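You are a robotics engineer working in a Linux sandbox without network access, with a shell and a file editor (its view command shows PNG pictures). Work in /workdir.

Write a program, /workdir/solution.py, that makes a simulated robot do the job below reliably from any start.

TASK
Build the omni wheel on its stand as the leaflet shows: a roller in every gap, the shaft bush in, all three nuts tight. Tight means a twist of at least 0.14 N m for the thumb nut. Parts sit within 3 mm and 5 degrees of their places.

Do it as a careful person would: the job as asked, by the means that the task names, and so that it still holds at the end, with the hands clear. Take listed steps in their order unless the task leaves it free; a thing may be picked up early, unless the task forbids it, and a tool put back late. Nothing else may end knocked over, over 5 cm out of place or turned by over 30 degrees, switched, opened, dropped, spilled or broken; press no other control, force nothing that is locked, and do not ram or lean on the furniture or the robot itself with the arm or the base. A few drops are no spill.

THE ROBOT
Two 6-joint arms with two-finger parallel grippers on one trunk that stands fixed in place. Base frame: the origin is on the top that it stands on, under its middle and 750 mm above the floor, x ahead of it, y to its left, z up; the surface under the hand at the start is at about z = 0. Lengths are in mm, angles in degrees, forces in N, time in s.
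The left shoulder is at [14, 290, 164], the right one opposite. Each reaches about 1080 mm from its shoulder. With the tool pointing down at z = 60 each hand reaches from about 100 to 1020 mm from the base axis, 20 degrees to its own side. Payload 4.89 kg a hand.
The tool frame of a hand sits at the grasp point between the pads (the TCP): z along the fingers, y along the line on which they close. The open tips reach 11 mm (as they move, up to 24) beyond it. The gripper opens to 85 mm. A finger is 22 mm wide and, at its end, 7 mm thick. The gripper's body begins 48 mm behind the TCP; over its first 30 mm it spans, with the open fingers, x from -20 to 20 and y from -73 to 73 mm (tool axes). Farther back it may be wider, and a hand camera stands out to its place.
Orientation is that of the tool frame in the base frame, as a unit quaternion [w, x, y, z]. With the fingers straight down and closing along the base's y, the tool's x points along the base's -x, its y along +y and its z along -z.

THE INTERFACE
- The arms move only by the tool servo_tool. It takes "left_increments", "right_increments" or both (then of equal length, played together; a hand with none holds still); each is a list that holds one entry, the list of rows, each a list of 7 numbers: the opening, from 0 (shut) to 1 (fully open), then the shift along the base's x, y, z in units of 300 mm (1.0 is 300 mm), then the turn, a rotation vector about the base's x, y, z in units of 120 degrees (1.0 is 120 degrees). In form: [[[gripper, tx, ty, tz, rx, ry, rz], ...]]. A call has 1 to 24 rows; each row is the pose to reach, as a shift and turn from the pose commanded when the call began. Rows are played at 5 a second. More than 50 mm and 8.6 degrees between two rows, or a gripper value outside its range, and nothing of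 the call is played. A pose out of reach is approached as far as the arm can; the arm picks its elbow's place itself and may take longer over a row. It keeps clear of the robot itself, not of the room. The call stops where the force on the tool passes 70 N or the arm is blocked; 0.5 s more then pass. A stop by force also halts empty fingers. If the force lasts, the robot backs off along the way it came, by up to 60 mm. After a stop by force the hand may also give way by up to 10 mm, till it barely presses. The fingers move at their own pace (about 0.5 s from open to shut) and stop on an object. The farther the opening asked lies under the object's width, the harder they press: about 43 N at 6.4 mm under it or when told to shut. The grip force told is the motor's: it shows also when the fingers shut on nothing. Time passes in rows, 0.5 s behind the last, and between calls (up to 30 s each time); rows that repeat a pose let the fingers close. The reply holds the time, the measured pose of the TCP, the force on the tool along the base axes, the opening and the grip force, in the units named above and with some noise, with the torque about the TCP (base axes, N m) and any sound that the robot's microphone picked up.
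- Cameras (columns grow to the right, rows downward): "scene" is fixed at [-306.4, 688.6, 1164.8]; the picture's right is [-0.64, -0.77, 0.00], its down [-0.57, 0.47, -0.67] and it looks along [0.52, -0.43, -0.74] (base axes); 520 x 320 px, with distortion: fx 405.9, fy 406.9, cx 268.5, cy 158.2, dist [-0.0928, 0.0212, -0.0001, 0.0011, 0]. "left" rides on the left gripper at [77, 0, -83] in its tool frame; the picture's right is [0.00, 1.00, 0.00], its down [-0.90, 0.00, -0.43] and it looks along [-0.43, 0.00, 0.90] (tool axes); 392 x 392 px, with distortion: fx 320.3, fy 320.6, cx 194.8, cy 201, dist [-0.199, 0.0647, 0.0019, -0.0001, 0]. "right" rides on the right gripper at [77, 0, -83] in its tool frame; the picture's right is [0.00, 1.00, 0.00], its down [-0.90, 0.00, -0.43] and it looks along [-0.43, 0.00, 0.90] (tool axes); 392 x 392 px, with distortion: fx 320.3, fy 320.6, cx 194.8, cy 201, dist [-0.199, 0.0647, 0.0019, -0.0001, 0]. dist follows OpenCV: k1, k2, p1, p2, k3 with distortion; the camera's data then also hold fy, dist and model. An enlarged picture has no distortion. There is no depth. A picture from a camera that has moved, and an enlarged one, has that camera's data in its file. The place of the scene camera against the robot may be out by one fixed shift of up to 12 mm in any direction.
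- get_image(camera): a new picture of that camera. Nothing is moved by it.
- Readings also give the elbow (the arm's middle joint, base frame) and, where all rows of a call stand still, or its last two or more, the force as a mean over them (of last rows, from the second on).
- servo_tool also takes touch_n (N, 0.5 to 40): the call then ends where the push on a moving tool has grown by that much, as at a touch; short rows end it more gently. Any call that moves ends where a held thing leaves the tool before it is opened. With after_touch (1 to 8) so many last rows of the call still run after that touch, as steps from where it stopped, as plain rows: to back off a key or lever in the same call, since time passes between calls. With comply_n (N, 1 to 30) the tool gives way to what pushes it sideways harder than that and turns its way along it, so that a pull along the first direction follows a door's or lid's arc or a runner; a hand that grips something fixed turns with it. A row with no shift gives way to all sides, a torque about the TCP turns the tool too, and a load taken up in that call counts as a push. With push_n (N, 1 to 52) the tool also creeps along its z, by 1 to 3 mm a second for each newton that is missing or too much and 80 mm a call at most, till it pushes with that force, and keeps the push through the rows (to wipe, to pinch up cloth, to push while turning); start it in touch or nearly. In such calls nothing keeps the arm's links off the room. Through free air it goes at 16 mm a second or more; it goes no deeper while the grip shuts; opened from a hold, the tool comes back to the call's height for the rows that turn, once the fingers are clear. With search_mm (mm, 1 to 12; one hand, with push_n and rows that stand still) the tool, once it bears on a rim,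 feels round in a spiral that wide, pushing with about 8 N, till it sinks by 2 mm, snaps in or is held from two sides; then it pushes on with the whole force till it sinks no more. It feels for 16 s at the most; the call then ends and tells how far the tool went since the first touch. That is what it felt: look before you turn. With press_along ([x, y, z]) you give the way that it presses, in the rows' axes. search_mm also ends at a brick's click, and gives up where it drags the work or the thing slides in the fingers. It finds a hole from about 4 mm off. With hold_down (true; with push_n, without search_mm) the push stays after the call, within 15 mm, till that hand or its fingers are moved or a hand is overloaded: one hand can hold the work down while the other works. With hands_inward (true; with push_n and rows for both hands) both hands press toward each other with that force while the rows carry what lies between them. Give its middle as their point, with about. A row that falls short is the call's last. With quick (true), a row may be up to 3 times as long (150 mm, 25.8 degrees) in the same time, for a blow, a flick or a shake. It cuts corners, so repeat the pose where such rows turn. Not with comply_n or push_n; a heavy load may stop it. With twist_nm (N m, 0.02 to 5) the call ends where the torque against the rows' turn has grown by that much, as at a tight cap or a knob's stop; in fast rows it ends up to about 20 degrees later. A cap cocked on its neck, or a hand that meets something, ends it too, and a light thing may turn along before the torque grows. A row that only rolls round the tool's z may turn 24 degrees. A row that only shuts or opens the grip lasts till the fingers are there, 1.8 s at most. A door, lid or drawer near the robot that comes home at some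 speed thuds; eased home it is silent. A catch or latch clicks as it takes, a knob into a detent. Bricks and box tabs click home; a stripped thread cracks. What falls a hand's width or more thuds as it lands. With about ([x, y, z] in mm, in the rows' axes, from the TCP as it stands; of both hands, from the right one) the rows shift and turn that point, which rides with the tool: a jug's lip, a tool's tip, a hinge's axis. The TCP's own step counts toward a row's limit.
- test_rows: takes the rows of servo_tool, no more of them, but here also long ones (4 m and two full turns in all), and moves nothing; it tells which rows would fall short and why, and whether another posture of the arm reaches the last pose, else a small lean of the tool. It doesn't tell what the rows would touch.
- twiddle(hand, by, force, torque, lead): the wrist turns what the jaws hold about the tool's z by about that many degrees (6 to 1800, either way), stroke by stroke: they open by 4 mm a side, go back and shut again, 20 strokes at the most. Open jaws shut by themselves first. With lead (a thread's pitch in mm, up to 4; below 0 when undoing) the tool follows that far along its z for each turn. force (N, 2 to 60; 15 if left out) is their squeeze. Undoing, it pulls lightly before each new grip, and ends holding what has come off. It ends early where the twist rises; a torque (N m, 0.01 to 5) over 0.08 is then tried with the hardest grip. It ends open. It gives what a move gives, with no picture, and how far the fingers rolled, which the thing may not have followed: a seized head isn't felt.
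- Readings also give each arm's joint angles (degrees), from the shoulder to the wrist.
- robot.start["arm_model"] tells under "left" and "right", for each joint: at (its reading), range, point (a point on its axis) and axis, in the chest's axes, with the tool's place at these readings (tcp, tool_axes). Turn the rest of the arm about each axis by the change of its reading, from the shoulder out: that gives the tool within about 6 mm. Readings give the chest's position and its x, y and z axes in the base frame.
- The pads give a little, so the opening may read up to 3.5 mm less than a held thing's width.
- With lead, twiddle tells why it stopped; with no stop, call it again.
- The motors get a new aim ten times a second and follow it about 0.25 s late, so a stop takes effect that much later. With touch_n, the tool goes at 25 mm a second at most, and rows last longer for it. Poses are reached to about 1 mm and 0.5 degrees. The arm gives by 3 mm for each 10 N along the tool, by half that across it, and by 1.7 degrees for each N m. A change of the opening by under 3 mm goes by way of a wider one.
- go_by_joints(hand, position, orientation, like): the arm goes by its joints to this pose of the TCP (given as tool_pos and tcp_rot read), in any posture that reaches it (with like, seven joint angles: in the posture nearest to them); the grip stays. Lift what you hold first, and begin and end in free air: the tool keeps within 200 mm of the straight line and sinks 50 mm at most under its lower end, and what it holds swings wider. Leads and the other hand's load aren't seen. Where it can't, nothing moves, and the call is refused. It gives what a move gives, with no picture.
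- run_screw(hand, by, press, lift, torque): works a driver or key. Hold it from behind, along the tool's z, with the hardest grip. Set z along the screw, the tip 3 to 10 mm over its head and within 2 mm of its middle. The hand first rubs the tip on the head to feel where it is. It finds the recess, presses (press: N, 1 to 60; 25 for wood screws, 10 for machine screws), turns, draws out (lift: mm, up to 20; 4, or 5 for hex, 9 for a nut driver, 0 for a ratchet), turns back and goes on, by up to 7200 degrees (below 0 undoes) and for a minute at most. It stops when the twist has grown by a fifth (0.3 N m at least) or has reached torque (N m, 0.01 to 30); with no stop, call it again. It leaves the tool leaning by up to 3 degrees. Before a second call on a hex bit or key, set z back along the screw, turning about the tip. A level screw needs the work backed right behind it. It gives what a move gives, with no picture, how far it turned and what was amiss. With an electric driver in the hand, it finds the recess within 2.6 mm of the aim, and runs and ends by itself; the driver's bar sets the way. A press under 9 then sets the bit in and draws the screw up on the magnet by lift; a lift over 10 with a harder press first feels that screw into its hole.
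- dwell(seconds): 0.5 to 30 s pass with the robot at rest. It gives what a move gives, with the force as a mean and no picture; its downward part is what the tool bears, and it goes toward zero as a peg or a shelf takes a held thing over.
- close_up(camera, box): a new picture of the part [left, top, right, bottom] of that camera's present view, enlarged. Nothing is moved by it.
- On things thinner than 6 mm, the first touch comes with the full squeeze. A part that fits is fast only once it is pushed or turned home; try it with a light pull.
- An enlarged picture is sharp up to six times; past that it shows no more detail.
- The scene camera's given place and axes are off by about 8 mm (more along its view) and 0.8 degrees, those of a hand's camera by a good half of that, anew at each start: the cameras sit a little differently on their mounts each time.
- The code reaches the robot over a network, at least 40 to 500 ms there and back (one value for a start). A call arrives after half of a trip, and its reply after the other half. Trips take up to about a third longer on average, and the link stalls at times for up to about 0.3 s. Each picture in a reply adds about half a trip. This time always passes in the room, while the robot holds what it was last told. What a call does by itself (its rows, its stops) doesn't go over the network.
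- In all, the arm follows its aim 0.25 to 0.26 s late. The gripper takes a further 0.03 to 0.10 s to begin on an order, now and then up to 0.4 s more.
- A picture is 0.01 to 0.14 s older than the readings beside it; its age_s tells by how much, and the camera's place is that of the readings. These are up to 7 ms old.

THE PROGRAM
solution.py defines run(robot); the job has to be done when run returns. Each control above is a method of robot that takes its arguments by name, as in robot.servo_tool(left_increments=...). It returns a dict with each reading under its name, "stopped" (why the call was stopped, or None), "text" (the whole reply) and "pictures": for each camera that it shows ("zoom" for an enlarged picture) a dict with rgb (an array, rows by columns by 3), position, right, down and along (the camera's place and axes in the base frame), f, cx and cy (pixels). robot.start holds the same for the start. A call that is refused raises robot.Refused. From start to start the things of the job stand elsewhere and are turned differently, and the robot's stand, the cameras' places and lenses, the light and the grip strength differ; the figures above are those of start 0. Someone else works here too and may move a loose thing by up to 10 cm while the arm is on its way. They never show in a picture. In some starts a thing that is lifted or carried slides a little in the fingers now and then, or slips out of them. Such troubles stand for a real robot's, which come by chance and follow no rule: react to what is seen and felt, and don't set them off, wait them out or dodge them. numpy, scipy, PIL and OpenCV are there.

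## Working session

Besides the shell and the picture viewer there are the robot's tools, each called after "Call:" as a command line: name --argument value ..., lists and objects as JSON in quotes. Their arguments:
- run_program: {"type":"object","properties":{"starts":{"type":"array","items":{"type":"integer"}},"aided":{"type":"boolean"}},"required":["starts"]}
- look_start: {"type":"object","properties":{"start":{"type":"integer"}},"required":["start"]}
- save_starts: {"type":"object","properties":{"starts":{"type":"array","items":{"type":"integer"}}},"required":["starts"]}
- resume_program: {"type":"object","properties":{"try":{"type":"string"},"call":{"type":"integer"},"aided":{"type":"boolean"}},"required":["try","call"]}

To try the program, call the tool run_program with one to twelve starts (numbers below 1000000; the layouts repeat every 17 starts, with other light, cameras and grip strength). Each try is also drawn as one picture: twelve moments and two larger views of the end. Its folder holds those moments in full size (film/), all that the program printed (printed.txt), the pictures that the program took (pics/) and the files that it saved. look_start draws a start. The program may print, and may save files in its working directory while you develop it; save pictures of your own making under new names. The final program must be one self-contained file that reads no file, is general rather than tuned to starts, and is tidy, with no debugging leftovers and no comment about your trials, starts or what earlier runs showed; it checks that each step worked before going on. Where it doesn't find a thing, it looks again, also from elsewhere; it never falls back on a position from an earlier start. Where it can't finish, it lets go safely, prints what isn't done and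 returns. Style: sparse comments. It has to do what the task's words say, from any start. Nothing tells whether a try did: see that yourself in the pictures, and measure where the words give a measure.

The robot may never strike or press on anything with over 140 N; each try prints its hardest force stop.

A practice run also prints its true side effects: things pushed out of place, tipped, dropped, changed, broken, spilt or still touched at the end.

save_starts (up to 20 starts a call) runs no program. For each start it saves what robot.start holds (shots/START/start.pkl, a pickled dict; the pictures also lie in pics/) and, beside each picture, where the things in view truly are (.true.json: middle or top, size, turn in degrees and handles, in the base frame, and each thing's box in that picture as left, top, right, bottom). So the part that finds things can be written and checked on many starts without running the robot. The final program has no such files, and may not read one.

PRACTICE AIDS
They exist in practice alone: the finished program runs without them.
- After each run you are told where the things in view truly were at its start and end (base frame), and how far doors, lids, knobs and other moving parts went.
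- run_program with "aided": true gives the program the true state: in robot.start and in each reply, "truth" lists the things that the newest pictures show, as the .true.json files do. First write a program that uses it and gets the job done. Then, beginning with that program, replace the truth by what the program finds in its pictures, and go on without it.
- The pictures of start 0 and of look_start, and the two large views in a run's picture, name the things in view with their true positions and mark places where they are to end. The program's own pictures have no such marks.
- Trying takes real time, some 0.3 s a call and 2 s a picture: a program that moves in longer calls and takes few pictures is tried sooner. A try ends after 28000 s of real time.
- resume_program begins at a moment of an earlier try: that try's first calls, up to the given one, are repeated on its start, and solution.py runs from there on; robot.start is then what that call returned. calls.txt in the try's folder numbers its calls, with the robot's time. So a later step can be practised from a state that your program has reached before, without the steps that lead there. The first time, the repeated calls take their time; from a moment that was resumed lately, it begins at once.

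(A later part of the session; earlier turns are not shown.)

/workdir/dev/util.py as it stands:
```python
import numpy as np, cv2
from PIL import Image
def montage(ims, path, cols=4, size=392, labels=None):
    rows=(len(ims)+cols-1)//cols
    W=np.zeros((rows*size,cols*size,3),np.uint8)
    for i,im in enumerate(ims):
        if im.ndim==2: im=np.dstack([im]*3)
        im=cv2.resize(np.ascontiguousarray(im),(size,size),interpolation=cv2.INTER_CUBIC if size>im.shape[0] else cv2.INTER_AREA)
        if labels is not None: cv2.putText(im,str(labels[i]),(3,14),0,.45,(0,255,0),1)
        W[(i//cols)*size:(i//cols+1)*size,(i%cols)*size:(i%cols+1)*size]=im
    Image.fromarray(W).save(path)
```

```bash
cd /workdir/dev; wc -l src/*.py; cat src/a_geometry.py src/b_shapes.py
```

```text
  123 src/a_geometry.py
  197 src/b_shapes.py
  258 src/c_vision.py
   96 src/d_table.py
  204 src/e_arm.py
   41 src/f_job.py
  919 total
"""Builds the omni wheel: blue carrier, rollers, grey cover, orange carrier, rollers, white cover, bush, nuts.

Lengths are in mm and angles in degrees; poses are 4 x 4 matrices in the base frame.
"""
import functools
import itertools

import cv2
import numpy as np
from numpy.linalg import inv, norm
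from scipy import ndimage
from scipy.spatial.transform import Rotation

UP = np.array([0.0, 0.0, 1.0])


class Failed(Exception):
    """A step cannot be finished."""


    """An attempt went wrong and can be repeated."""


# ---------------------------------------------------------------- geometry

def frame(place=(0, 0, 0), turn=(0, 0, 0)):
    pose = np.eye(4)
    pose[:3, :3] = cv2.Rodrigues(np.radians(np.array(turn, float)))[0]
    pose[:3, 3] = place
    return pose


def spin(angle):
    return frame(turn=(0, 0, angle))


def rise(height):
    return frame((0, 0, height))


def at(pose, points):
    return np.asarray(points, float) @ pose[:3, :3].T + pose[:3, 3]


def turn_of(pose):
    return Rotation.from_matrix(pose[:3, :3]).as_rotvec(degrees=True)


def unit(vectors):
    return vectors / np.maximum(norm(vectors, axis=-1, keepdims=True), 1e-9)


def angle_between(a, b):
    return np.degrees(np.arctan2(norm(np.cross(a, b)), np.dot(a, b)))


def swing(a, b):
    """The shortest turn that takes direction a to direction b."""
    return unit(np.cross(a, b) + [1e-9, 0, 0]) * angle_between(a, b)


def nudged(pose, shift=(0, 0, 0), turn=(0, 0, 0)):
    """The pose shifted, and turned about its own origin, along the base axes."""
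    result = frame(turn=turn) @ pose
    result[:3, 3] = pose[:3, 3] + shift
    return result


def distance(a, b):
    return norm(a[:3, 3] - b[:3, 3])


def tilt_of(pose):
    return angle_between(pose[:3, 2], UP)


def heading_of(vector):
    return np.degrees(np.arctan2(vector[1], vector[0]))


def wrapped(angle, period=360):
    return (angle + period / 2) % period - period / 2


def lattice(*axes):
    return np.stack(np.meshgrid(*axes, indexing='ij'), -1).astype(float)


def box_depth(points, low, high):
    depth = np.minimum(points - low, high - points)
    return np.minimum(np.minimum(depth[..., 0], depth[..., 1]), depth[..., 2])


def line(a, b, count):
    """Edge samples, each a point and a tangent."""
    along = np.subtract(b, a, dtype=float)
    points = a + np.outer((np.arange(count) + 0.5) / count, along)
    return np.hstack([points, np.tile(unit(along), (count, 1))])


def ring(centre, radius, count, start=0, end=360):
    angle = np.radians(start + (np.arange(count) + 0.5) / count * (end - start))
    cos, sin = np.cos(angle), np.sin(angle)
    return np.hstack([centre + radius * np.stack([cos, sin, 0 * cos], 1), np.stack([-sin, cos, 0 * cos], 1)])


def carried(pose, edges):
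    return np.hstack([at(pose, edges[:, :3]), edges[:, 3:] @ pose[:3, :3].T])


def repeated(edges, times):
    edges = np.vstack(edges)
    return np.vstack([carried(spin(360 * k / times), edges) for k in range(times)])


def flanks(meridian, eye, centre=(0, 0, 0)):
    """The two outlines of a surface that is swept by turning a meridian (in the x-z plane) about z."""
    sight = eye - centre
    half = np.degrees(np.arccos(min(1, meridian[:, 0].mean() / max(norm(sight[:2]), 1e-6))))
    return np.vstack([carried(frame(centre, (0, 0, heading_of(sight) + side * half)), meridian) for side in (1, -1)])


# ---------------------------------------------------------------- the parts' shapes and colours

STUD_CIRCLE = 28.0
STUD_TOP = 96.0
FLANGE_TOP = 34.0
ROLLER_CIRCLE = 50.0
ROLLER_SINK = 3.0
STUDS = [at(spin(120 * k), (STUD_CIRCLE, 0, 0)) for k in range(3)]


def ramp(value, low, high):
    return np.clip((value - low) / (high - low), 0, 1)


def blue(r, g, b):
    return ramp(b / r, 1.3, 1.7)


def orange(r, g, b):
    return ramp(r / g, 1.35, 1.55) * ramp(g / b, 1.1, 1.4)


def brass(r, g, b):
    return ramp(g / b, 1.6, 2.0) * ramp(r / g, 1.65, 1.45)


def neutral(r, g, b):
    return ramp(np.abs(np.log(r / b)), 0.4, 0.22)


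def pale(r, g, b):
    return neutral(r, g, b) * ramp(g, 0.25, 0.35)


def dark(r, g, b):
    return neutral(r, g, b) * ramp(g, 0.62, 0.45)


def steel(r, g, b):
    return ramp(np.abs(np.log(r / b)), 0.55, 0.3) * ramp(g, 0.15, 0.3)


def wood(r, g, b):
    return ramp(np.log(r / b), 0.2, 0.3)


def lying(step, span=360, tilt=90):
    return [spin(yaw) @ frame(turn=(0, tilt, 0)) for yaw in np.arange(0, span, step)]


def all_ways(step, span=180):
    turns = []
    for tilt in np.arange(0, span + 1, step):
        count = max(1, round(360 * np.sin(np.radians(tilt)) / step))
        turns += lying(360 / count, tilt=tilt)
    return turns


class Shape:
    """A rigid part.

    edges: samples of its sharp edges; spots: points that show its colour; radius: its reach from its origin;
    grain: the mm a pixel at which it is searched for; rests: its resting attitudes, each with the origin's height;
    attitudes: all attitudes in which it may be met.
    """

    def outline(self, eye):
        return self.edges

    def skin(self):
        """Points that cover the surface."""
        steps = np.arange(-self.radius, self.radius, 1.2)
        points = lattice(steps, steps, steps[np.abs(steps) < 64]).reshape(-1, 3)
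        return points[np.abs(self.depth(points) - 0.5) < 0.7]

    def lowest(self, pose):
        return at(pose, self.edges[:, :3])[:, 2].min()


class Plate(Shape):
    """Origin in the middle of the top face, x toward a stud hole."""
    radius, grain, width = 62, 1.6, 73.0

    def __init__(self, name, colour, thickness, first_gap, notched):
        self.name, self.colour, self.thickness, self.first_gap = name, colour, thickness, first_gap
        rim = []
        for z, count in ((0, 6), (-thickness, 3)):
            rim += [line((36.5, -15, z), (36.5, 15, z), count), ring((0, 0, z), 60, count, 16.5, 43.5)]
            end = 46 if notched and z == 0 else 57
            rim += [line((37.5, y, z), (end, y, z), count // 2 + 1) for y in (16.1, -16.1)]
        if notched:
            for side in (1, -1):
                rim.append(line((47.5, side * 22.7, 0), (52.5, side * 22.7, 0), 1))
                rim += [line((x, side * 17, 0), (x, side * 22, 0), 1) for x in (46.6, 53.6)]
        self.edges = np.vstack([carried(spin(first_gap), repeated(rim, 6)), ring((0, 0, 0), 14.05, 24),
                                repeated([ring(STUDS[0], 3.6, 10)], 3)])
        self.spots = ring((0, 0, 0), 20, 8)[:, :3]
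        self.attitudes = [spin(yaw) for yaw in range(0, 120, 4)]
        self.rests = [(self.attitudes, thickness)]

    def depth(self, points):
        x, y, z = np.moveaxis(points, -1, 0)
        radius = np.hypot(x, y)
        angle = np.radians(wrapped(np.degrees(np.arctan2(y, x)) - self.first_gap, 60))
        beside_gap = np.maximum(36.5 - radius * np.cos(angle), radius * np.abs(np.sin(angle)) - 16.1)
        return np.minimum.reduce([60 - radius, radius - 14.05, beside_gap, -z, z + self.thickness])


class Round(Shape):
    """A turned part with its origin in the middle of its axis z. Sections are (z0, r0, z1, r1), rings (z, r)."""

    def __init__(self, name, colour, grain, width, sections, rings, spots, rests, attitudes):
        self.name, self.colour, self.grain, self.width = name, colour, grain, width
        self.spots, self.rests, self.attitudes = np.array(spots, float), rests, attitudes
        self.profile = np.array(sections, float).reshape(-1, 2)
        self.half = self.profile[-1, 0]
        self.radius = norm(self.profile, axis=1).max()
        pitch = 2.4 * grain
        self.edges = np.vstack([ring((0, 0, z), r, max(10, round(2 * np.pi * r / pitch))) for z, r in rings])
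        self.meridian = np.vstack([line((r0, 0, z0), (r1, 0, z1), max(1, round((z1 - z0) / pitch)))
                                   for z0, r0, z1, r1 in sections])

    def outline(self, eye):
        return np.vstack([self.edges, flanks(self.meridian, eye)])

    def depth(self, points):
        x, y, z = np.moveaxis(points, -1, 0)
        return np.minimum(np.interp(z, *self.profile.T) - np.hypot(x, y), self.half - np.abs(z))


class Stand(Shape):
    """Origin in the middle of the flange's top, x toward a stud."""
    name, radius, grain = 'stand', 100, 2.2
    colour = staticmethod(dark)

    def __init__(self):
        self.base = 12 - FLANGE_TOP
        self.edges = np.vstack([repeated([line((65, -62, self.base), (65, 62, self.base), 14)], 4),
                                ring((0, 0, 0), 35, 48)])
        self.stud = line((2.9, 0, 3), (2.9, 0, 46), 9)
        self.spots = ring((0, 0, self.base), 75, 4)[:, :3]
        self.attitudes = [spin(yaw) for yaw in range(0, 90, 3)]
        self.rests = [(self.attitudes, FLANGE_TOP)]

    def outline(self, eye):
        return np.vstack([self.edges] + [flanks(self.stud, eye, centre) for centre in STUDS])

    def depth(self, points):
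        x, y, z = np.moveaxis(points, -1, 0)
        base = box_depth(points, np.array([-65, -65, -FLANGE_TOP]), np.array([65, 65, self.base]))
        flange = np.minimum(35 - np.hypot(x, y), 3 - np.abs(z + 3))
        from_stud = np.minimum.reduce([np.hypot(x - sx, y - sy) for sx, sy, _ in STUDS])
        return np.maximum.reduce([base, flange, np.minimum(2.9 - from_stud, STUD_TOP - FLANGE_TOP - z)])


class Board(Shape):
    """One of the two kit boards; origin in the middle of the top face."""
    name, radius, grain = 'board', 215, 4.0
    colour = staticmethod(wood)
    size = np.array([150, 155, 0])
    rails = [(x - 2, x + 2, -140, 140, 17) for x in (-14.5, 24.5, 70.5, 109.5)]

    def __init__(self):
        x, y, _ = self.size
        self.edges = repeated([line((x, -y, 0), (x, y, 0), 40), line((-x, y, 0), (x, y, 0), 40)], 2)
        self.spots = lattice([-110, -60, 48], [-100, -30, 30, 100], [0]).reshape(-1, 3)
        self.rests = [([spin(yaw) for yaw in np.arange(-24, 25, 1.5)], 4)]

    def depth(self, points):
        return box_depth(points, -self.size - 8 * UP, self.size)


STAND, BOARD = Stand(), Board()
BLUE = Plate('blue carrier', blue, 16, 30, True)
GREY = Plate('grey cover', pale, 10, 30, False)
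ORANGE = Plate('orange carrier', orange, 16, 0, True)
WHITE = Plate('white cover', pale, 10, 0, False)
UPRIGHT, INVERTED = frame(), frame(turn=(180, 0, 0))
ROLLER = Round('roller', dark, 1.0, 30.0,
               sections=[(-22, 2.5, -15, 2.5), (-15, 10, -9, 11.3), (-9, 11.3, -3, 11.95), (-3, 11.95, 3, 11.95),
                         (3, 11.95, 9, 11.3), (9, 11.3, 15, 10), (15, 2.5, 22, 2.5)],
               rings=[(-22, 2.3), (-15, 10), (15, 10), (22, 2.3)],
               spots=lattice([-5, 5], [-5, 5], [-9, 9]).reshape(-1, 3),
               rests=[(lying(10, 180), 14)], attitudes=all_ways(15, 90))
BUSH = Round('bush', steel, 1.1, 32.0,
             sections=[(-31, 13.65, 19, 13.65), (19, 16, 31, 16)],
             rings=[(-30, 13.65), (19, 16), (30.8, 15.9), (31, 4), (-31, 4)],
             spots=ring((0, 0, 25), 9, 6)[:, :3],
             rests=[([UPRIGHT, INVERTED], 31), (lying(10, tilt=87), 15)], attitudes=all_ways(15))
NUT = Round('nut', brass, 0.7, 20.0,
            sections=[(-8, 7, -4, 7), (-4, 10, 8, 10)],
            rings=[(-7.8, 6.9), (-3.7, 10), (7.7, 9.9), (8, 3.5), (-8, 3.5)],
            spots=ring((0, 0, 2), 6.5, 6)[:, :3],
            rests=[([UPRIGHT] + lying(30), 9)], attitudes=all_ways(18))
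```

```bash
cd /workdir/dev; cat src/c_vision.py src/d_table.py
```

```text
# ---------------------------------------------------------------- seeing

CAMERA = frame((77, 0, -83), (0, -25.5, 0)) @ spin(90)
SIGHT_STEPS = np.array([0.7, 1.5, 2.5, 4, 6, 9, 12, 16, 20, 25, 31, 38, 46, 55])


def tip_reach(width):
    """How far the finger tips stand beyond the TCP at this opening."""
    return np.sqrt(57.15 ** 2 - (width / 2 - 4.9) ** 2) - 33.1


def finger_boxes(width):
    """Boxes in the tool frame round the pad, its back and the links of the finger on the +y side."""
    tip, y = tip_reach(width), width / 2
    return np.array([[(-11, y, tip - 38), (11, y + 7.5, tip)],
                     [(-9, y + 7, tip - 38), (9, y + 14, tip - 6)],
                     [(-19.5, y + 1, tip - 55), (19.5, y + 33, tip - 37)]])


class View:
    """One picture of a hand camera."""

    def __init__(self, picture, camera, width):
        self.camera, self.width = camera, width
        self.image = cv2.GaussianBlur(np.asarray(picture['rgb'], np.float32), (0, 0), 0.8)
        self.told = frame(picture['position'])
        axes = np.array([picture['right'], picture['down'], picture['along']]).T
        self.told[:3, :3] = Rotation.from_matrix(axes).as_matrix()
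        self.focal = np.array([picture['f'], picture.get('fy', picture['f'])])
        self.centre = np.array([picture['cx'], picture['cy']])
        self.distortion = picture.get('dist', np.zeros(5))

    @property
    def pose(self):
        return frame(self.camera.camera_shift) @ self.told @ self.camera.error

    @property
    def tool(self):
        return frame(self.camera.camera_shift) @ self.told @ inv(CAMERA)

    @property
    def eye(self):
        return self.pose[:3, 3]

    def project(self, points):
        return self.pixels(at(inv(self.pose), points))

    def pixels(self, local):
        x, y = np.moveaxis(local[..., :2] / np.maximum(local[..., 2:], 1), -1, 0)
        k1, k2, p1, p2, k3 = self.distortion
        r2 = np.minimum(x * x + y * y, 1.5)
        scale = 1 + r2 * (k1 + r2 * (k2 + r2 * k3))
        bent = np.stack([x * scale + 2 * p1 * x * y + p2 * (r2 + 2 * x * x),
                         y * scale + 2 * p2 * x * y + p1 * (r2 + 2 * y * y)], -1)
        return bent * self.focal + self.centre

    def sample(self, points, image=None):
        """The picture's values at a two-dimensional array of points."""
        return cv2.remap(self.image if image is None else image, self.project(points).astype(np.float32), None,
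                         cv2.INTER_LINEAR, borderMode=cv2.BORDER_REPLICATE)

    def tint(self, values):
        """Red, green and blue as shares of the table's."""
        return np.moveaxis((values + 4) / (self.camera.white + 4), -1, 0)

    def shows(self, points):
        """Which points lie in the picture and not behind the fingers."""
        pixels = self.project(points)
        shown = ((pixels > 3) & (pixels < np.array(self.image.shape[1::-1]) - 4)).all(-1)
        to_tool = inv(self.tool)
        eye = at(to_tool, self.eye)
        rays = at(to_tool, points) - eye + 1e-9
        for box in finger_boxes(self.width) + np.array([(-0.8, -0.3, 0), (0.8, 1, 0.8)]):
            for side in (1, -1):
                a, b = [(corner * (1, side, 1) - eye) / rays for corner in box]
                enter, leave = np.minimum(a, b).max(-1), np.maximum(a, b).min(-1)
                shown &= (enter > leave) | (enter > 1) | (leave < 0)
        return shown


def seen_edges(shape, pose, eye, others=()):
    """Points on the edges that show from the eye, the directions across them, and their weights."""
    local_eye = at(inv(pose), eye)
    edges = shape.outline(local_eye)
    points = edges[:, :3]
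    sight = unit(local_eye - points)
    across = np.cross(edges[:, 3:], sight)
    way = points[:, None] + SIGHT_STEPS[:, None] * sight[:, None]
    open_to_eye = shape.depth(way).max(1) < 0.2
    for other, other_pose in others:
        open_to_eye &= other.depth(at(inv(other_pose) @ pose, way[:, 1:])).max(1) < -0.2
    crease = shape.depth(points - 1.5 * sight) > 0.1
    weight = norm(across, axis=1) * np.where(crease, 0.5, 1) * open_to_eye
    keep = weight > 0.12
    return at(pose, points[keep]), unit(across[keep]) @ pose[:3, :3].T, weight[keep]


def match_edges(view, shape, pose, reach, others=()):
    """For each edge point: the offset of the nearest edge in the picture, and how distinct that is."""
    eye = view.eye
    points, across, weight = seen_edges(shape, pose, eye, others)
    shown = view.shows(points)
    points, across, weight = points[shown], across[shown], weight[shown]
    if not len(points):
        return points, across, weight, weight, weight
    pixel = norm(pose[:3, 3] - eye) / view.focal[0]
    step = max(reach / 10, 0.35 * pixel)
    offsets = np.arange(-11, 12) * step
    half = max(step, 1.2 * pixel)
    along = np.cross(across, unit(points - eye)) * 1.5 * pixel
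    change = 0
    for slide, side in itertools.product((-1, 0, 1), (-1, 1)):
        probes = (points + slide * along)[:, None] + (offsets + side * half)[:, None] * across[:, None]
        change = change + side * np.sqrt(view.sample(probes) + 8)
    size = norm(change, axis=2)
    distinct = size ** 2 / (size ** 2 + 1.5 ** 2)
    peak = (size[:, 1:-1] >= size[:, 2:]) & (size[:, 1:-1] > size[:, :-2])
    merit = peak * (distinct * size ** 0.25)[:, 1:-1] * np.exp(-(offsets[1:-1] / reach) ** 2)
    row, best = np.arange(len(points)), merit.argmax(1) + 1
    before, top, after = size[row, best - 1], size[row, best], size[row, best + 1]
    fine = np.clip(0.5 * (after - before) / np.maximum(2 * top - before - after, 1e-6), -1, 1)
    return points, across, weight, offsets[best] + fine * step, distinct[row, best] * peak[row, best - 1]


def edge_equations(view, shape, pose, reach, others=()):
    """Weighted linear equations for a small move of the part (six columns) and of the camera (six more)."""
    points, across, weight, offset, distinct = match_edges(view, shape, pose, reach, others)
    gain = np.sqrt(weight * distinct / (1 + (offset / (0.4 * reach)) ** 2)) / max(0.5, 0.5 * reach)
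    axes = view.pose[:3, :3]
    columns = np.hstack([across, np.radians(np.cross(points - pose[:3, 3], across)),
                         -across @ axes, -np.radians(np.cross(points - view.eye, across)) @ axes])
    return columns * gain[:, None], offset * gain


def agreement(view, shape, pose, others=()):
    """From 0 to 1: how well the picture bears out this pose of the part."""
    _, _, weight, offset, distinct = match_edges(view, shape, pose, 0.8, others)
    if weight.sum() < 8:
        return 0.0
    slack = max(0.45, 0.8 * norm(pose[:3, 3] - view.eye) / view.focal[0])
    edges = (weight * distinct * np.exp(-0.5 * (offset / slack) ** 2)).sum() / weight.sum()
    spots = at(pose, shape.spots)
    spots = spots[view.shows(spots)]
    colour = shape.colour(*view.tint(view.sample(spots[None]))).mean() if len(spots) else 1
    return edges * min(1, 0.2 + 1.2 * colour)


def fit(views, shape, guess, reach=3.0, slack=(10, 10, 10, 20, 20, 20), others=()):
    """The pose near the guess that suits the pictures best, and its lowest agreement.

    slack tells how far the guess may be off, in shift and turn along the base axes.
    """
    pose, stiffness = guess, np.diag(1 / np.array(slack, float))
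    for reach in np.geomspace(reach, 0.6, 7).repeat([2, 1, 1, 1, 1, 1, 2]):
        parts = [edge_equations(view, shape, pose, reach, others) for view in views]
        gone = np.r_[pose[:3, 3] - guess[:3, 3], turn_of(pose @ inv(guess))]
        step = np.linalg.lstsq(np.vstack([a[:, :6] for a, _ in parts] + [stiffness]),
                               np.concatenate([b for _, b in parts] + [-stiffness @ gone]), rcond=None)[0]
        pose = nudged(pose, step[:3], step[3:])
    return pose, min(agreement(view, shape, pose, others) for view in views)


def fit_with_camera(views, shape, pose):
    """Like fit, but also finds how the camera sits on its mount."""
    camera = views[0].camera
    stiffness = np.hstack([np.zeros((6, 6)), np.diag([0.1] * 3 + [0.5] * 3)])
    for reach in (6, 6, 5, 4, 3, 2, 1.5, 1, 0.8, 0.7, 0.7):
        parts = [edge_equations(view, shape, pose, reach) for view in views]
        gone = np.r_[np.zeros(6), camera.error[:3, 3], turn_of(camera.error)]
        step = np.linalg.lstsq(np.vstack([a for a, _ in parts] + [stiffness]),
                               np.concatenate([b for _, b in parts] + [-stiffness @ gone]), rcond=None)[0]
        pose = nudged(pose, step[:3], step[3:6])
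        camera.error = camera.error @ frame(step[6:9], step[9:])
    return pose, min(agreement(view, shape, pose) for view in views)


class Patch:
    """A part of a picture, redrawn square to the line of sight, in which outlines are looked for."""

    def __init__(self, view, shape, places):
        self.shape, self.eye, self.middle = shape, view.eye, places.mean(0)
        self.axes = frame(turn=swing(UP, self.eye - self.middle))[:3, :3]
        self.margin = int(1.15 * shape.radius / shape.grain) + 2
        cells = self.cells(places)
        spread = np.abs(cells).max()
        self.places = tuple((cells + spread).T)
        steps = np.arange(-spread - self.margin, spread + self.margin + 1) * shape.grain
        values = view.sample(self.middle + lattice(steps, steps) @ self.axes[:, :2].T)
        self.colour = shape.colour(*view.tint(values)).astype(np.float32)
        smooth = cv2.GaussianBlur(np.sqrt(values + 8), (0, 0), 0.7)
        du, dv = np.gradient(smooth, axis=(0, 1))
        uu, vv, uv = (du * du).sum(2), (dv * dv).sum(2), (du * dv).sum(2)
        power = uu + vv
        self.field = np.dstack([uu - vv, 2 * uv]) / (0.5 * power + 0.5 * cv2.dilate(power, None) + 0.03)[..., None]

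    def cells(self, points):
        local = (points - self.eye) @ self.axes
        return np.rint(local[:, :2] / -local[:, 2:] * norm(self.eye - self.middle) / self.shape.grain).astype(int)

    def scores(self, attitude):
        pose = frame(self.middle) @ attitude
        points, across, weight = seen_edges(self.shape, pose, self.eye)
        u, v = unit(across @ self.axes[:, :2]).T
        template = np.zeros((2 * self.margin + 1, 2 * self.margin + 1, 2), np.float32)
        cells = np.clip(self.cells(points) + self.margin, 0, 2 * self.margin)
        np.add.at(template, tuple(cells.T), np.stack([u * u - v * v, 2 * u * v], 1) * (weight / weight.sum())[:, None])
        edges = cv2.matchTemplate(self.field, template, cv2.TM_CCORR)[self.places]
        spots = self.cells(at(pose, self.shape.spots)) + self.margin
        colour = np.mean([self.colour[self.places[0] + a, self.places[1] + b] for a, b in spots], 0)
        return edges * ramp(colour, 0.25, 0.85)


def search(views, shape, middle, spread, heights, attitudes, count):
    """The likeliest poses of a part within spread of the middle, as (score, pose), best first."""
    steps = np.arange(-spread, spread + 0.1, shape.grain)
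    grid = lattice(middle[0] + steps, middle[1] + steps, heights)
    places = grid.reshape(-1, 3)
    coarse = grid[::4, ::4, len(heights) // 2]
    patches, shown = [], []
    for view in views:
        mask = view.shows(coarse)
        if mask.any():
            patches.append(Patch(view, shape, places))
            shown.append(mask.repeat(4, 0).repeat(4, 1)[:len(steps), :len(steps)].repeat(len(heights)))
    if not any(cv2.blur(patch.colour, (9, 9)).max() > 0.4 for patch in patches):
        return []
    share = np.array(shown) / np.maximum(np.sum(shown, 0), min(1.3, len(views)))
    found = []
    for attitude in attitudes:
        scores = sum(part * patch.scores(attitude) for part, patch in zip(share, patches)).reshape(grid.shape[:3])
        flat = scores.max(2).astype(np.float32)
        for i, j in np.argwhere((flat >= cv2.dilate(flat, np.ones((13, 13), np.uint8))) & (flat > 0.12)):
            found.append((flat[i, j], grid[i, j, scores[i, j].argmax()], attitude))
    found.sort(key=lambda entry: -entry[0])
    return [(score, frame(place) @ attitude) for score, place, attitude in found[:count]]


def distinct_finds(found, apart):
    kept = []
    for score, pose in sorted(found, key=lambda entry: -entry[0]):
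        if all(norm(pose[:2, 3] - other[:2, 3]) > apart for _, other in kept):
            kept.append((score, pose))
    return kept


def sweep(views, shape, area):
    """Where in the area (x0, x1, y0, y1) such parts seem to rest, as (score, pose), best first."""
    spread = 65 * shape.grain ** 0.5
    xs, ys = [np.linspace(low + spread, high - spread, int(np.ceil((high - low) / (2 * spread))))
              for low, high in (area[:2], area[2:])]
    found = []
    for middle in itertools.product(xs, ys):
        nearest = sorted(views, key=lambda view: norm(view.eye[:2] - middle))[:3]
        for attitudes, height in shape.rests:
            found += search(nearest, shape, middle, spread, height + np.array([0, 4, 8]), attitudes, 80)
    return distinct_finds(found, max(17, 0.9 * shape.radius))


# ---------------------------------------------------------------- what stands on the table

class Item:
    def __init__(self, shape, pose):
        self.shape, self.pose = shape, pose


def box_points(low, high, pitch):
    """Points on the faces of a box."""
    points = lattice(*[np.linspace(a, b, int(np.ceil((b - a) / pitch)) + 1) for a, b in zip(low, high)]).reshape(-1, 3)
    return points[box_depth(points, np.array(low), np.array(high)) < 1e-6]


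@functools.cache
def hand_points(width):
    """Points in the tool frame on the fingers, and on the rest of the hand."""
    pad, back, links = finger_boxes(width)
    fingers = np.vstack([box_points(*pad, 3.8), box_points(*back, 4.5)])
    rest = np.vstack([box_points(*links, 10), box_points((-20, 0, -100), (20, 73, -48), 13),
                      box_points((-54, 0, -118), (92, 18, -84), 13), box_points((-36, 0, -200), (36, 38, -100), 18)])
    return [np.vstack([half, half * (1, -1, 1)]) for half in (fingers, rest)]


class Table:
    """The loose parts, the wheel so far, and a map of how high things stand."""
    CELL, TALL = 2.0, 270.0
    GRID = lattice(np.arange(-100, 780, CELL), np.arange(-740, 740, CELL), [0])[:, :, 0]

    def __init__(self):
        self.loose, self.built = [], []
        self.floor = np.zeros(self.GRID.shape[:2], np.float32)
        self.clutter = np.zeros(self.floor.shape, bool)
        self.bare = np.zeros(self.floor.shape, bool)
        self.refresh()

    def cells(self, points):
        index = np.rint((points[..., :2] - self.GRID[0, 0, :2]) / self.CELL).astype(int)
        return tuple(np.moveaxis(np.clip(index, 0, np.array(self.floor.shape) - 1), -1, 0))

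    @classmethod
    def disc(cls, radius):
        size = 2 * round(radius / cls.CELL) + 1
        return cv2.getStructuringElement(cv2.MORPH_ELLIPSE, (size, size))

    def chart(self, views, boards):
        """Notes the boards, the rails on the right one, and all that is neither board nor bare table."""
        self.floor[:] = 0
        for pose in sorted(boards, key=lambda pose: -pose[1, 3]):
            local = at(inv(pose), self.GRID) * (1, 1, 0)
            self.floor[BOARD.depth(local - UP) > 0] = 8
            for x0, x1, y0, y1, height in BOARD.rails if pose[1, 3] < 0 else ():
                self.floor[box_depth(local, np.array([x0, y0, -9]), np.array([x1, y1, 9])) > -1] = 8 + height
        seen, self.bare[:] = np.zeros_like(self.bare), False
        for view in views:
            r, g, b = view.tint(view.sample(self.GRID))
            shown = view.shows(self.GRID[::2, ::2]).repeat(2, 0).repeat(2, 1)
            seen |= shown
            self.bare |= shown & (neutral(r, g, b) > 0.7) & (g > 0.42)
        self.clutter = seen & ~self.bare & (cv2.dilate(self.floor, self.disc(4)) == 0)

    def refresh(self, without=None):
        """Draws the height maps anew, leaving one item out."""
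        heights, known = self.floor.copy(), np.zeros(self.floor.shape, np.uint8)
        for item in self.loose + self.built:
            points = at(item.pose, item.shape.skin)
            known[self.cells(points)] = 1
            if item is not without:
                np.maximum.at(heights, self.cells(points), points[:, 2])
        strange = self.clutter & (cv2.dilate(known, self.disc(6)) == 0)
        heights[cv2.morphologyEx(strange.astype(np.uint8), cv2.MORPH_OPEN, self.disc(14)) > 0] = self.TALL
        heights[norm(self.GRID, axis=2) < 85] = 2 * self.TALL
        self.heights, self.padded = heights, cv2.dilate(heights, self.disc(6))

    def clearance(self, tool, width):
        """How far the hand could sink from here before it came too near something."""
        fingers, rest = [at(tool, points) for points in hand_points(round(width))]
        return min(self.above(fingers, self.heights), self.above(rest, self.padded) - 2)

    def headroom(self, tool, width, load=np.empty((0, 3))):
        """Like clearance, with more room to the sides and with the points of a load."""
        fingers, rest = hand_points(round(width))
        return self.above(at(tool, np.vstack([fingers[::3], rest, load])), self.padded)

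    def above(self, points, heights):
        return (points[:, 2] - heights[self.cells(points)]).min()

    def free_spots(self):
        """Level, empty places, each with the room round it."""
        spots = []
        for level in (0, 8):
            room = ndimage.distance_transform_edt((self.heights == level) & (self.bare | (level > 0))) * self.CELL
            spots += [(self.GRID[10 * i, 10 * j] + level * UP, room[10 * i, 10 * j])
                      for i, j in np.argwhere(room[::10, ::10] > 38)]
        return spots
```

```bash
cd /workdir/dev; cat src/e_arm.py src/f_job.py devhooks.py lib.py x3.py
```

```text
# ---------------------------------------------------------------- the arms

DOWN = frame(turn=(0, 180, 0))
OPEN = 85.0


def tool_pose(place, yaw):
    """Fingers straight down, the camera looking toward the heading yaw."""
    return frame(place) @ spin(yaw) @ DOWN


def view_pose(target, reach, yaw, pitch):
    """The tool pose at which the camera looks at the target, pitch degrees off straight down."""
    camera = spin(yaw) @ frame(turn=(0, 25.5 - pitch, 0)) @ DOWN @ CAMERA
    camera[:3, 3] = target - reach * camera[:3, 2]
    return camera @ inv(CAMERA)


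class Lost(Again):
    """The held part has left the fingers."""


class Arm:
    """One arm with its gripper and its camera.

    pose is the measured pose of the tool and aim the commanded one; load is the held Item, posed in the tool frame.
    """

    def __init__(self, robot, side, table):
        self.robot, self.side, self.table = robot, side, table
        self.sign = 1 if side == 'left' else -1
        self.base = np.array(robot.start['arm_model'][side]['point'][0]) + robot.start['chest position']
        self.error, self.white = np.eye(4), np.full(3, 180.0)
        self.camera_shift, self.tool_shift = np.zeros(3), np.zeros(3)
        self.opening, self.load = OPEN, None
        self.read(robot.start)
        self.aim = self.pose

    def read(self, reply):
        w, x, y, z = reply[self.side + '_tcp_rot']
        self.pose = frame(reply[self.side + '_tool_pos'] + self.tool_shift)
        self.pose[:3, :3] = Rotation.from_quat([x, y, z, w]).as_matrix()
        self.width = reply[self.side + '_width']
        self.force = np.array(reply[self.side + '_ft_force'])
        self.torque = np.array(reply[self.side + '_wrist_torque'])
        return reply['stopped']

    # reach

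    def heading(self, pose):
        """The direction in which the arm points at this tool pose."""
        out = at(pose, (0, 0, -242)) - self.base
        return heading_of(out) + self.sign * np.degrees(np.arcsin(min(1, 134 / norm(out[:2]))))

    def ease(self, pose):
        """Roughly how far this tool pose is from the arm's limits and from its own body."""
        plane = spin(self.heading(pose))[:3, :3]
        wrist = at(pose, (0, 0, -242)) - self.base
        link = unit(np.cross(pose[:3, 2], plane[:, 1]))
        stretch = norm(((wrist - 100 * link) @ plane)[::2])
        body = norm(((at(pose, (0, 0, -70)) - self.base) @ plane)[::2])
        roll = abs(heading_of(-link @ pose[:3, :3]))
        return min(stretch - 160, 790 - stretch, body - 174, norm(wrist[:2]) - 165, 10 * (167 - roll))

    def angles(self, pose):
        """The tool's lean, as a turn, and its yaw, counted so that the last joint stays in range."""
        lean = swing(-UP, pose[:3, 2])
        heading = self.heading(pose)
        yaw = heading_of(-(frame(turn=-lean) @ pose)[:3, 0])
        return np.array([lean[0], lean[1], heading + wrapped(yaw - heading)])

    @property
    def yaw(self):
        return self.angles(self.aim)[2]

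    def between(self, start, end, shares):
        a, b = self.angles(start), self.angles(end)
        poses = []
        for share in shares:
            x, y, yaw = a + share * (b - a)
            poses.append(frame(start[:3, 3] + share * (end - start)[:3, 3], (x, y, 0)) @ spin(yaw) @ DOWN)
        return poses

    def way(self, start, end, pace):
        """Rows from start to end, at most pace mm apart, that speed up and slow down."""
        turn = np.abs(self.angles(end) - self.angles(start))
        rows = max(distance(start, end) / pace, (turn[2] + norm(turn[:2])) / 8)
        for count in itertools.count(1):
            speed = np.minimum(1, 0.5 * np.minimum(np.arange(count) + 1, np.arange(count, 0, -1)))
            if speed.sum() >= rows:
                return self.between(start, end, speed.cumsum() / speed.sum())

    def route(self, target, then=()):
        """Waypoints of a low, free way to the target from which the poses then are in reach too; or None."""
        load = at(self.load.pose, self.load.shape.skin[::29]) if self.load else np.empty((0, 3))

        def outward(pose):
            out = (pose[:3, 3] - self.base) * (1, 1, 0)
            return nudged(pose, unit(out) * max(0, 360 - norm(out)))

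        def at_least(height, pose):
            return rise(max(0, height - pose[2, 3])) @ pose

        def passing(stops):
            return [pose for a, b in zip(stops, stops[1:]) for pose in self.way(a, b, 12)]

        for stops in ([self.aim, target], [self.aim, outward(self.aim), outward(target), target]):
            needed = [pose[2, 3] + 12 - room for pose in passing(stops)
                      if (room := self.table.headroom(pose, max(self.opening, self.width), load)) < 10]
            stops = [at_least(max(needed, default=0), pose) for pose in stops] + [target]
            poses = passing([self.aim] + stops + list(then))
            if min(map(self.ease, poses)) > min(-20, self.ease(self.aim) - 1):
                chosen = [poses[i] for i in np.unique(np.linspace(0, len(poses) - 1, 24).astype(int))]
                if 'short' not in self.robot.test_rows(**self.rows(chosen))['text']:
                    return stops
        return None

    # motion

    def rows(self, poses):
        return {self.side + '_increments': [[[self.opening / OPEN, *((pose - self.aim)[:3, 3] / 300).tolist(),
                                              *(turn_of(pose @ inv(self.aim)) / 120).tolist()] for pose in poses]]}

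    def play(self, poses, **options):
        """Goes through the poses; tells whether a touch or the like stopped it."""
        for first in range(0, len(poses), 24):
            chunk = poses[first:first + 24]
            stopped = self.read(self.robot.servo_tool(**self.rows(chunk), **options))
            self.follow(chunk[-1], stopped)
            if self.load and self.width < self.opening + 1.5:
                self.load = None
                raise Lost('it left the fingers')
            if stopped:
                return True
        return False

    def follow(self, end, stopped):
        """Keeps aim in step with the pose that the robot holds as commanded."""
        travel = (end - self.aim)[:3, 3]
        miss, twist = (self.pose - end)[:3, 3], turn_of(self.pose @ inv(end))
        if stopped and "row's line" in stopped:
            along = unit(travel) * (unit(travel) @ miss)
            end, miss = nudged(end, along), miss - along
        elif stopped:
            end = self.pose
        elif norm(travel) > 5 and norm(self.force) < 3:
            end = nudged(end, 0.1 * miss, 0.05 * twist)
        astray = norm(miss) > 2 + 0.4 * norm(self.force) or norm(twist) > 1.5
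        self.aim = self.pose if astray else end

    def move(self, *targets, pace=44, **options):
        legs = [(a, b) for a, b in zip((self.aim,) + targets, targets) if not np.allclose(a, b, atol=1e-3)]
        return self.play([pose for a, b in legs for pose in self.way(a, b, pace)] + [targets[-1]], **options)

    def lift(self, height):
        self.move(rise(height) @ self.aim, pace=14)

    def go(self, target, then=()):
        """Travels to the target if there is a way; tells whether there was one."""
        stops = self.route(target, then)
        if stops is None:
            return False
        if self.move(*stops) or distance(self.pose, target) > 4:
            self.lift(20)
            raise Again('the arm was held up')
        return True

    def park(self):
        home = tool_pose((360, self.sign * 400, 320), 0)
        if distance(self.aim, home) > 120 and not self.go(home):
            self.move(rise(max(0, 320 - self.aim[2, 3])) @ self.aim, home)

    def grip(self, opening):
        self.opening, self.load = float(np.clip(opening, 0, OPEN)), None
        self.play([self.aim] * 3)

    # pictures

    def photograph(self, target=None, radius=None):
        """The whole picture, or an enlarged one of a ball round the target."""
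        if target is None:
            return View(self.robot.get_image(camera=self.side)['pictures'][self.side], self, self.width)
        lens = View(self.robot.start['pictures'][self.side], self, self.width)
        local = at(inv(self.pose @ CAMERA @ self.error), target)
        size = np.array(lens.image.shape[1::-1])
        half = np.clip(lens.focal[0] * radius / local[2], size.min() / 12, size.min() / 2)
        middle = np.clip(lens.pixels(local), half, size - half)
        box = np.rint(np.r_[middle - half, middle + half]).astype(int).tolist()
        return View(self.robot.close_up(camera=self.side, box=box)['pictures']['zoom'], self, self.width)

    def look(self, target, radius, pitch=25, unlike=()):
        """A picture of the target from a place in reach, and from another side than the views unlike."""
        sights = [view.eye - target for view in unlike]
        options = itertools.product((0, 60, 130, 220), (0, 35, -35, 70, -70, 110, -110, 150, -150), (0, 12, 25, 38))
        yaw = self.yaw
        for back, turn, slant in sorted(options, key=lambda o: o[0] + 0.6 * abs(o[1]) + 2 * abs(o[2] - pitch)):
            pose = view_pose(target, 175 + radius + back, yaw + turn, slant)
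            sight = at(pose, CAMERA[:3, 3]) - target
            if (all(angle_between(sight, other) > 23 for other in sights) and self.ease(pose) > 0
                    and self.table.headroom(pose, self.opening) > 15 and self.go(pose)):
                return self.photograph(target, radius)
        raise Again('no view of it')


# ---------------------------------------------------------------- the job

def table_white(views):
    pixels = np.vstack([view.image[::4, ::4].reshape(-1, 3) for view in views])
    level = pixels.min(1)
    return np.median(pixels[level > np.percentile(level, 65)], 0)


def levelled(pose):
    return frame(pose[:3, 3]) @ spin(heading_of(pose[:3, 0]))


class Job:
    def __init__(self, robot):
        self.robot, self.table = robot, Table()
        self.left, self.right = self.arms = [Arm(robot, side, self.table) for side in ('left', 'right')]

    def overview(self, arm, x=370):
        views = []
        arm.opening = OPEN
        for y in (40, 240, 450):
            arm.move(rise(max(0, 330 - arm.aim[2, 3])) @ arm.aim, view_pose((x, arm.sign * y - 25, 0), 450, 0, 0))
            views.append(arm.photograph())
        arm.white = table_white(views)
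        return views

    def calibrate(self, arm, stand):
        """Finds the camera's true place on the hand, and the stand's pose, from views all round the stand."""
        middle, views, shifts = stand[:3, 3], [], []
        heading = arm.heading(tool_pose(middle, 0))
        for yaw, pitch, reach in ((0, 0, 330), (-60, 42, 300), (-135, 25, 320), (0, 25, 250), (60, 42, 300),
                                  (135, 25, 320)):
            if arm.go(view_pose(middle, reach, heading + yaw, pitch)):
                arm.play([arm.aim])
                views.append(arm.photograph(middle, 98))
                shifts.append((views[-1].tool - arm.pose)[:3, 3])
        arm.tool_shift = arm.tool_shift + np.median(shifts, 0)
        stand, _ = fit_with_camera(views, STAND, stand)
        turns = [stand @ spin(yaw) for yaw in (0, 90, 180, 270)]
        stand = max(turns, key=lambda pose: sum(agreement(view, STAND, pose) for view in views))
        return fit_with_camera(views, STAND, stand)
# ---- dev hooks
import pickle, time as _time
np.set_printoptions(precision=2, suppress=True, linewidth=200)
_LOG = open('log.txt', 'w'); _N = [0]; _PICS = []
def log(*a): print(f'[{_N[0]}]', *a, file=_LOG, flush=True)
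def desc(T): return f"{T[:3,3].round(2)} tilt {tilt_of(T):.1f} ax {heading_of(T[:3,2]):.0f} yaw {heading_of(T[:3,0]):.1f}"
class _Spy:
    def __init__(s, r): s.__dict__['r'] = r
    def __getattr__(s, k):
        f = getattr(s.r, k)
        if k in ('start', 'Refused'): return f
        def g(**kw):
            rep = f(**kw); _N[0] += 1
            extra = [l for l in rep['text'].split('\n') if not l.startswith(('left_', 'right_', 'time', 'chest', 'left joints', 'right joints', 'taken')) and 'times; it has' not in l]
            if extra or rep['stopped']: log('   <', k, {a: b for a, b in kw.items() if 'incr' not in a}, ' | '.join(extra), '| STOP' if rep['stopped'] else '')
            return rep
        return g
_photo = Arm.photograph; _vinit = View.__init__
def _vi(s, picture, camera, width): _vinit(s, picture, camera, width); s.raw = picture
View.__init__ = _vi
def _ph(s, target=None, radius=None):
    v = _photo(s, target, radius); v.n = _N[0]
    with open('views.pkl', 'ab') as f:
        pic = dict(v.raw); pic['rgb'] = cv2.imencode('.png', np.asarray(pic['rgb']))[1]
        pickle.dump(dict(n=_N[0], hand=s.side, pic=pic, width=s.width, error=s.error, white=s.white, target=target, shift=s.camera_shift, pose=s.pose), f)
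    return v
Arm.photograph = _ph
import glob,os
_d=os.path.dirname(os.path.abspath(__file__))
for _f in sorted(glob.glob(_d+'/src/*.py')): exec(compile(open(_f).read(),_f,'exec'))
import pickle,time
from util import *
np.set_printoptions(precision=2,suppress=True,linewidth=200)
class Cam:
    def __init__(s): s.error=np.eye(4); s.camera_shift=np.zeros(3); s.white=np.array([180.,180,180])
def overlay(v,shape,pose,im=None,col=(0,255,0),others=()):
    im=np.clip(v.image,0,255).astype('u1').copy() if im is None else im
    P,_,w=seen_edges(shape,pose,v.eye,others); P=P[v.shows(P)]
    for u in v.project(P): cv2.circle(im,tuple((u*8).astype(int).tolist()),6,col,-1,cv2.LINE_AA,3)
    return im
def desc(T): return f"{T[:3,3].round(2)} tilt {tilt_of(T):.1f} ax {heading_of(T[:3,2]):.0f} yaw {heading_of(T[:3,0]):.1f}"
def load(run):
    out={}
    with open(f'{_d}/../runs/{run}/views.pkl','rb') as f:
        while True:
            try: r=pickle.load(f)
            except EOFError: break
            r['pic']['rgb']=cv2.imdecode(r['pic']['rgb'],1); c=Cam(); c.error=r['error']; c.white=r['white']; c.camera_shift=r.get('shift',np.zeros(3))
            v=View(r['pic'],c,r['width']); v.r=r; v.n=r['n']; v.rgb=r['pic']['rgb']; out[r['n']]=v
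    return out
def run(robot):
    robot=_Spy(robot); J=Job(robot)
    V=J.overview(J.left)+J.overview(J.right)
    S=sweep(V,STAND,(150,550,-250,200))[0][1]; log(desc(S))
    B=sweep(V,ORANGE,(120,580,-120,600))[0][1]
    for a in J.arms:
        T,s=J.calibrate(a,S); log(a.side,desc(T),s,a.error[:3,3],turn_of(a.error),a.tool_shift)
        e=a.error; W=[]
        h=a.heading(tool_pose(B[:3,3],0))
        for yaw,pitch,reach in((135,25,300),(60,42,280),(0,25,220),(-135,25,300),(-60,42,280),(0,0,300)):
            if a.go(view_pose(B[:3,3],reach,h+yaw,pitch)): W.append(a.photograph(B[:3,3],72))
        T,s=fit_with_camera(W,ORANGE,B); log('   plate',len(W),desc(T),s,a.error[:3,3],turn_of(a.error)); a.error=e
        a.park(); a.photograph()
```

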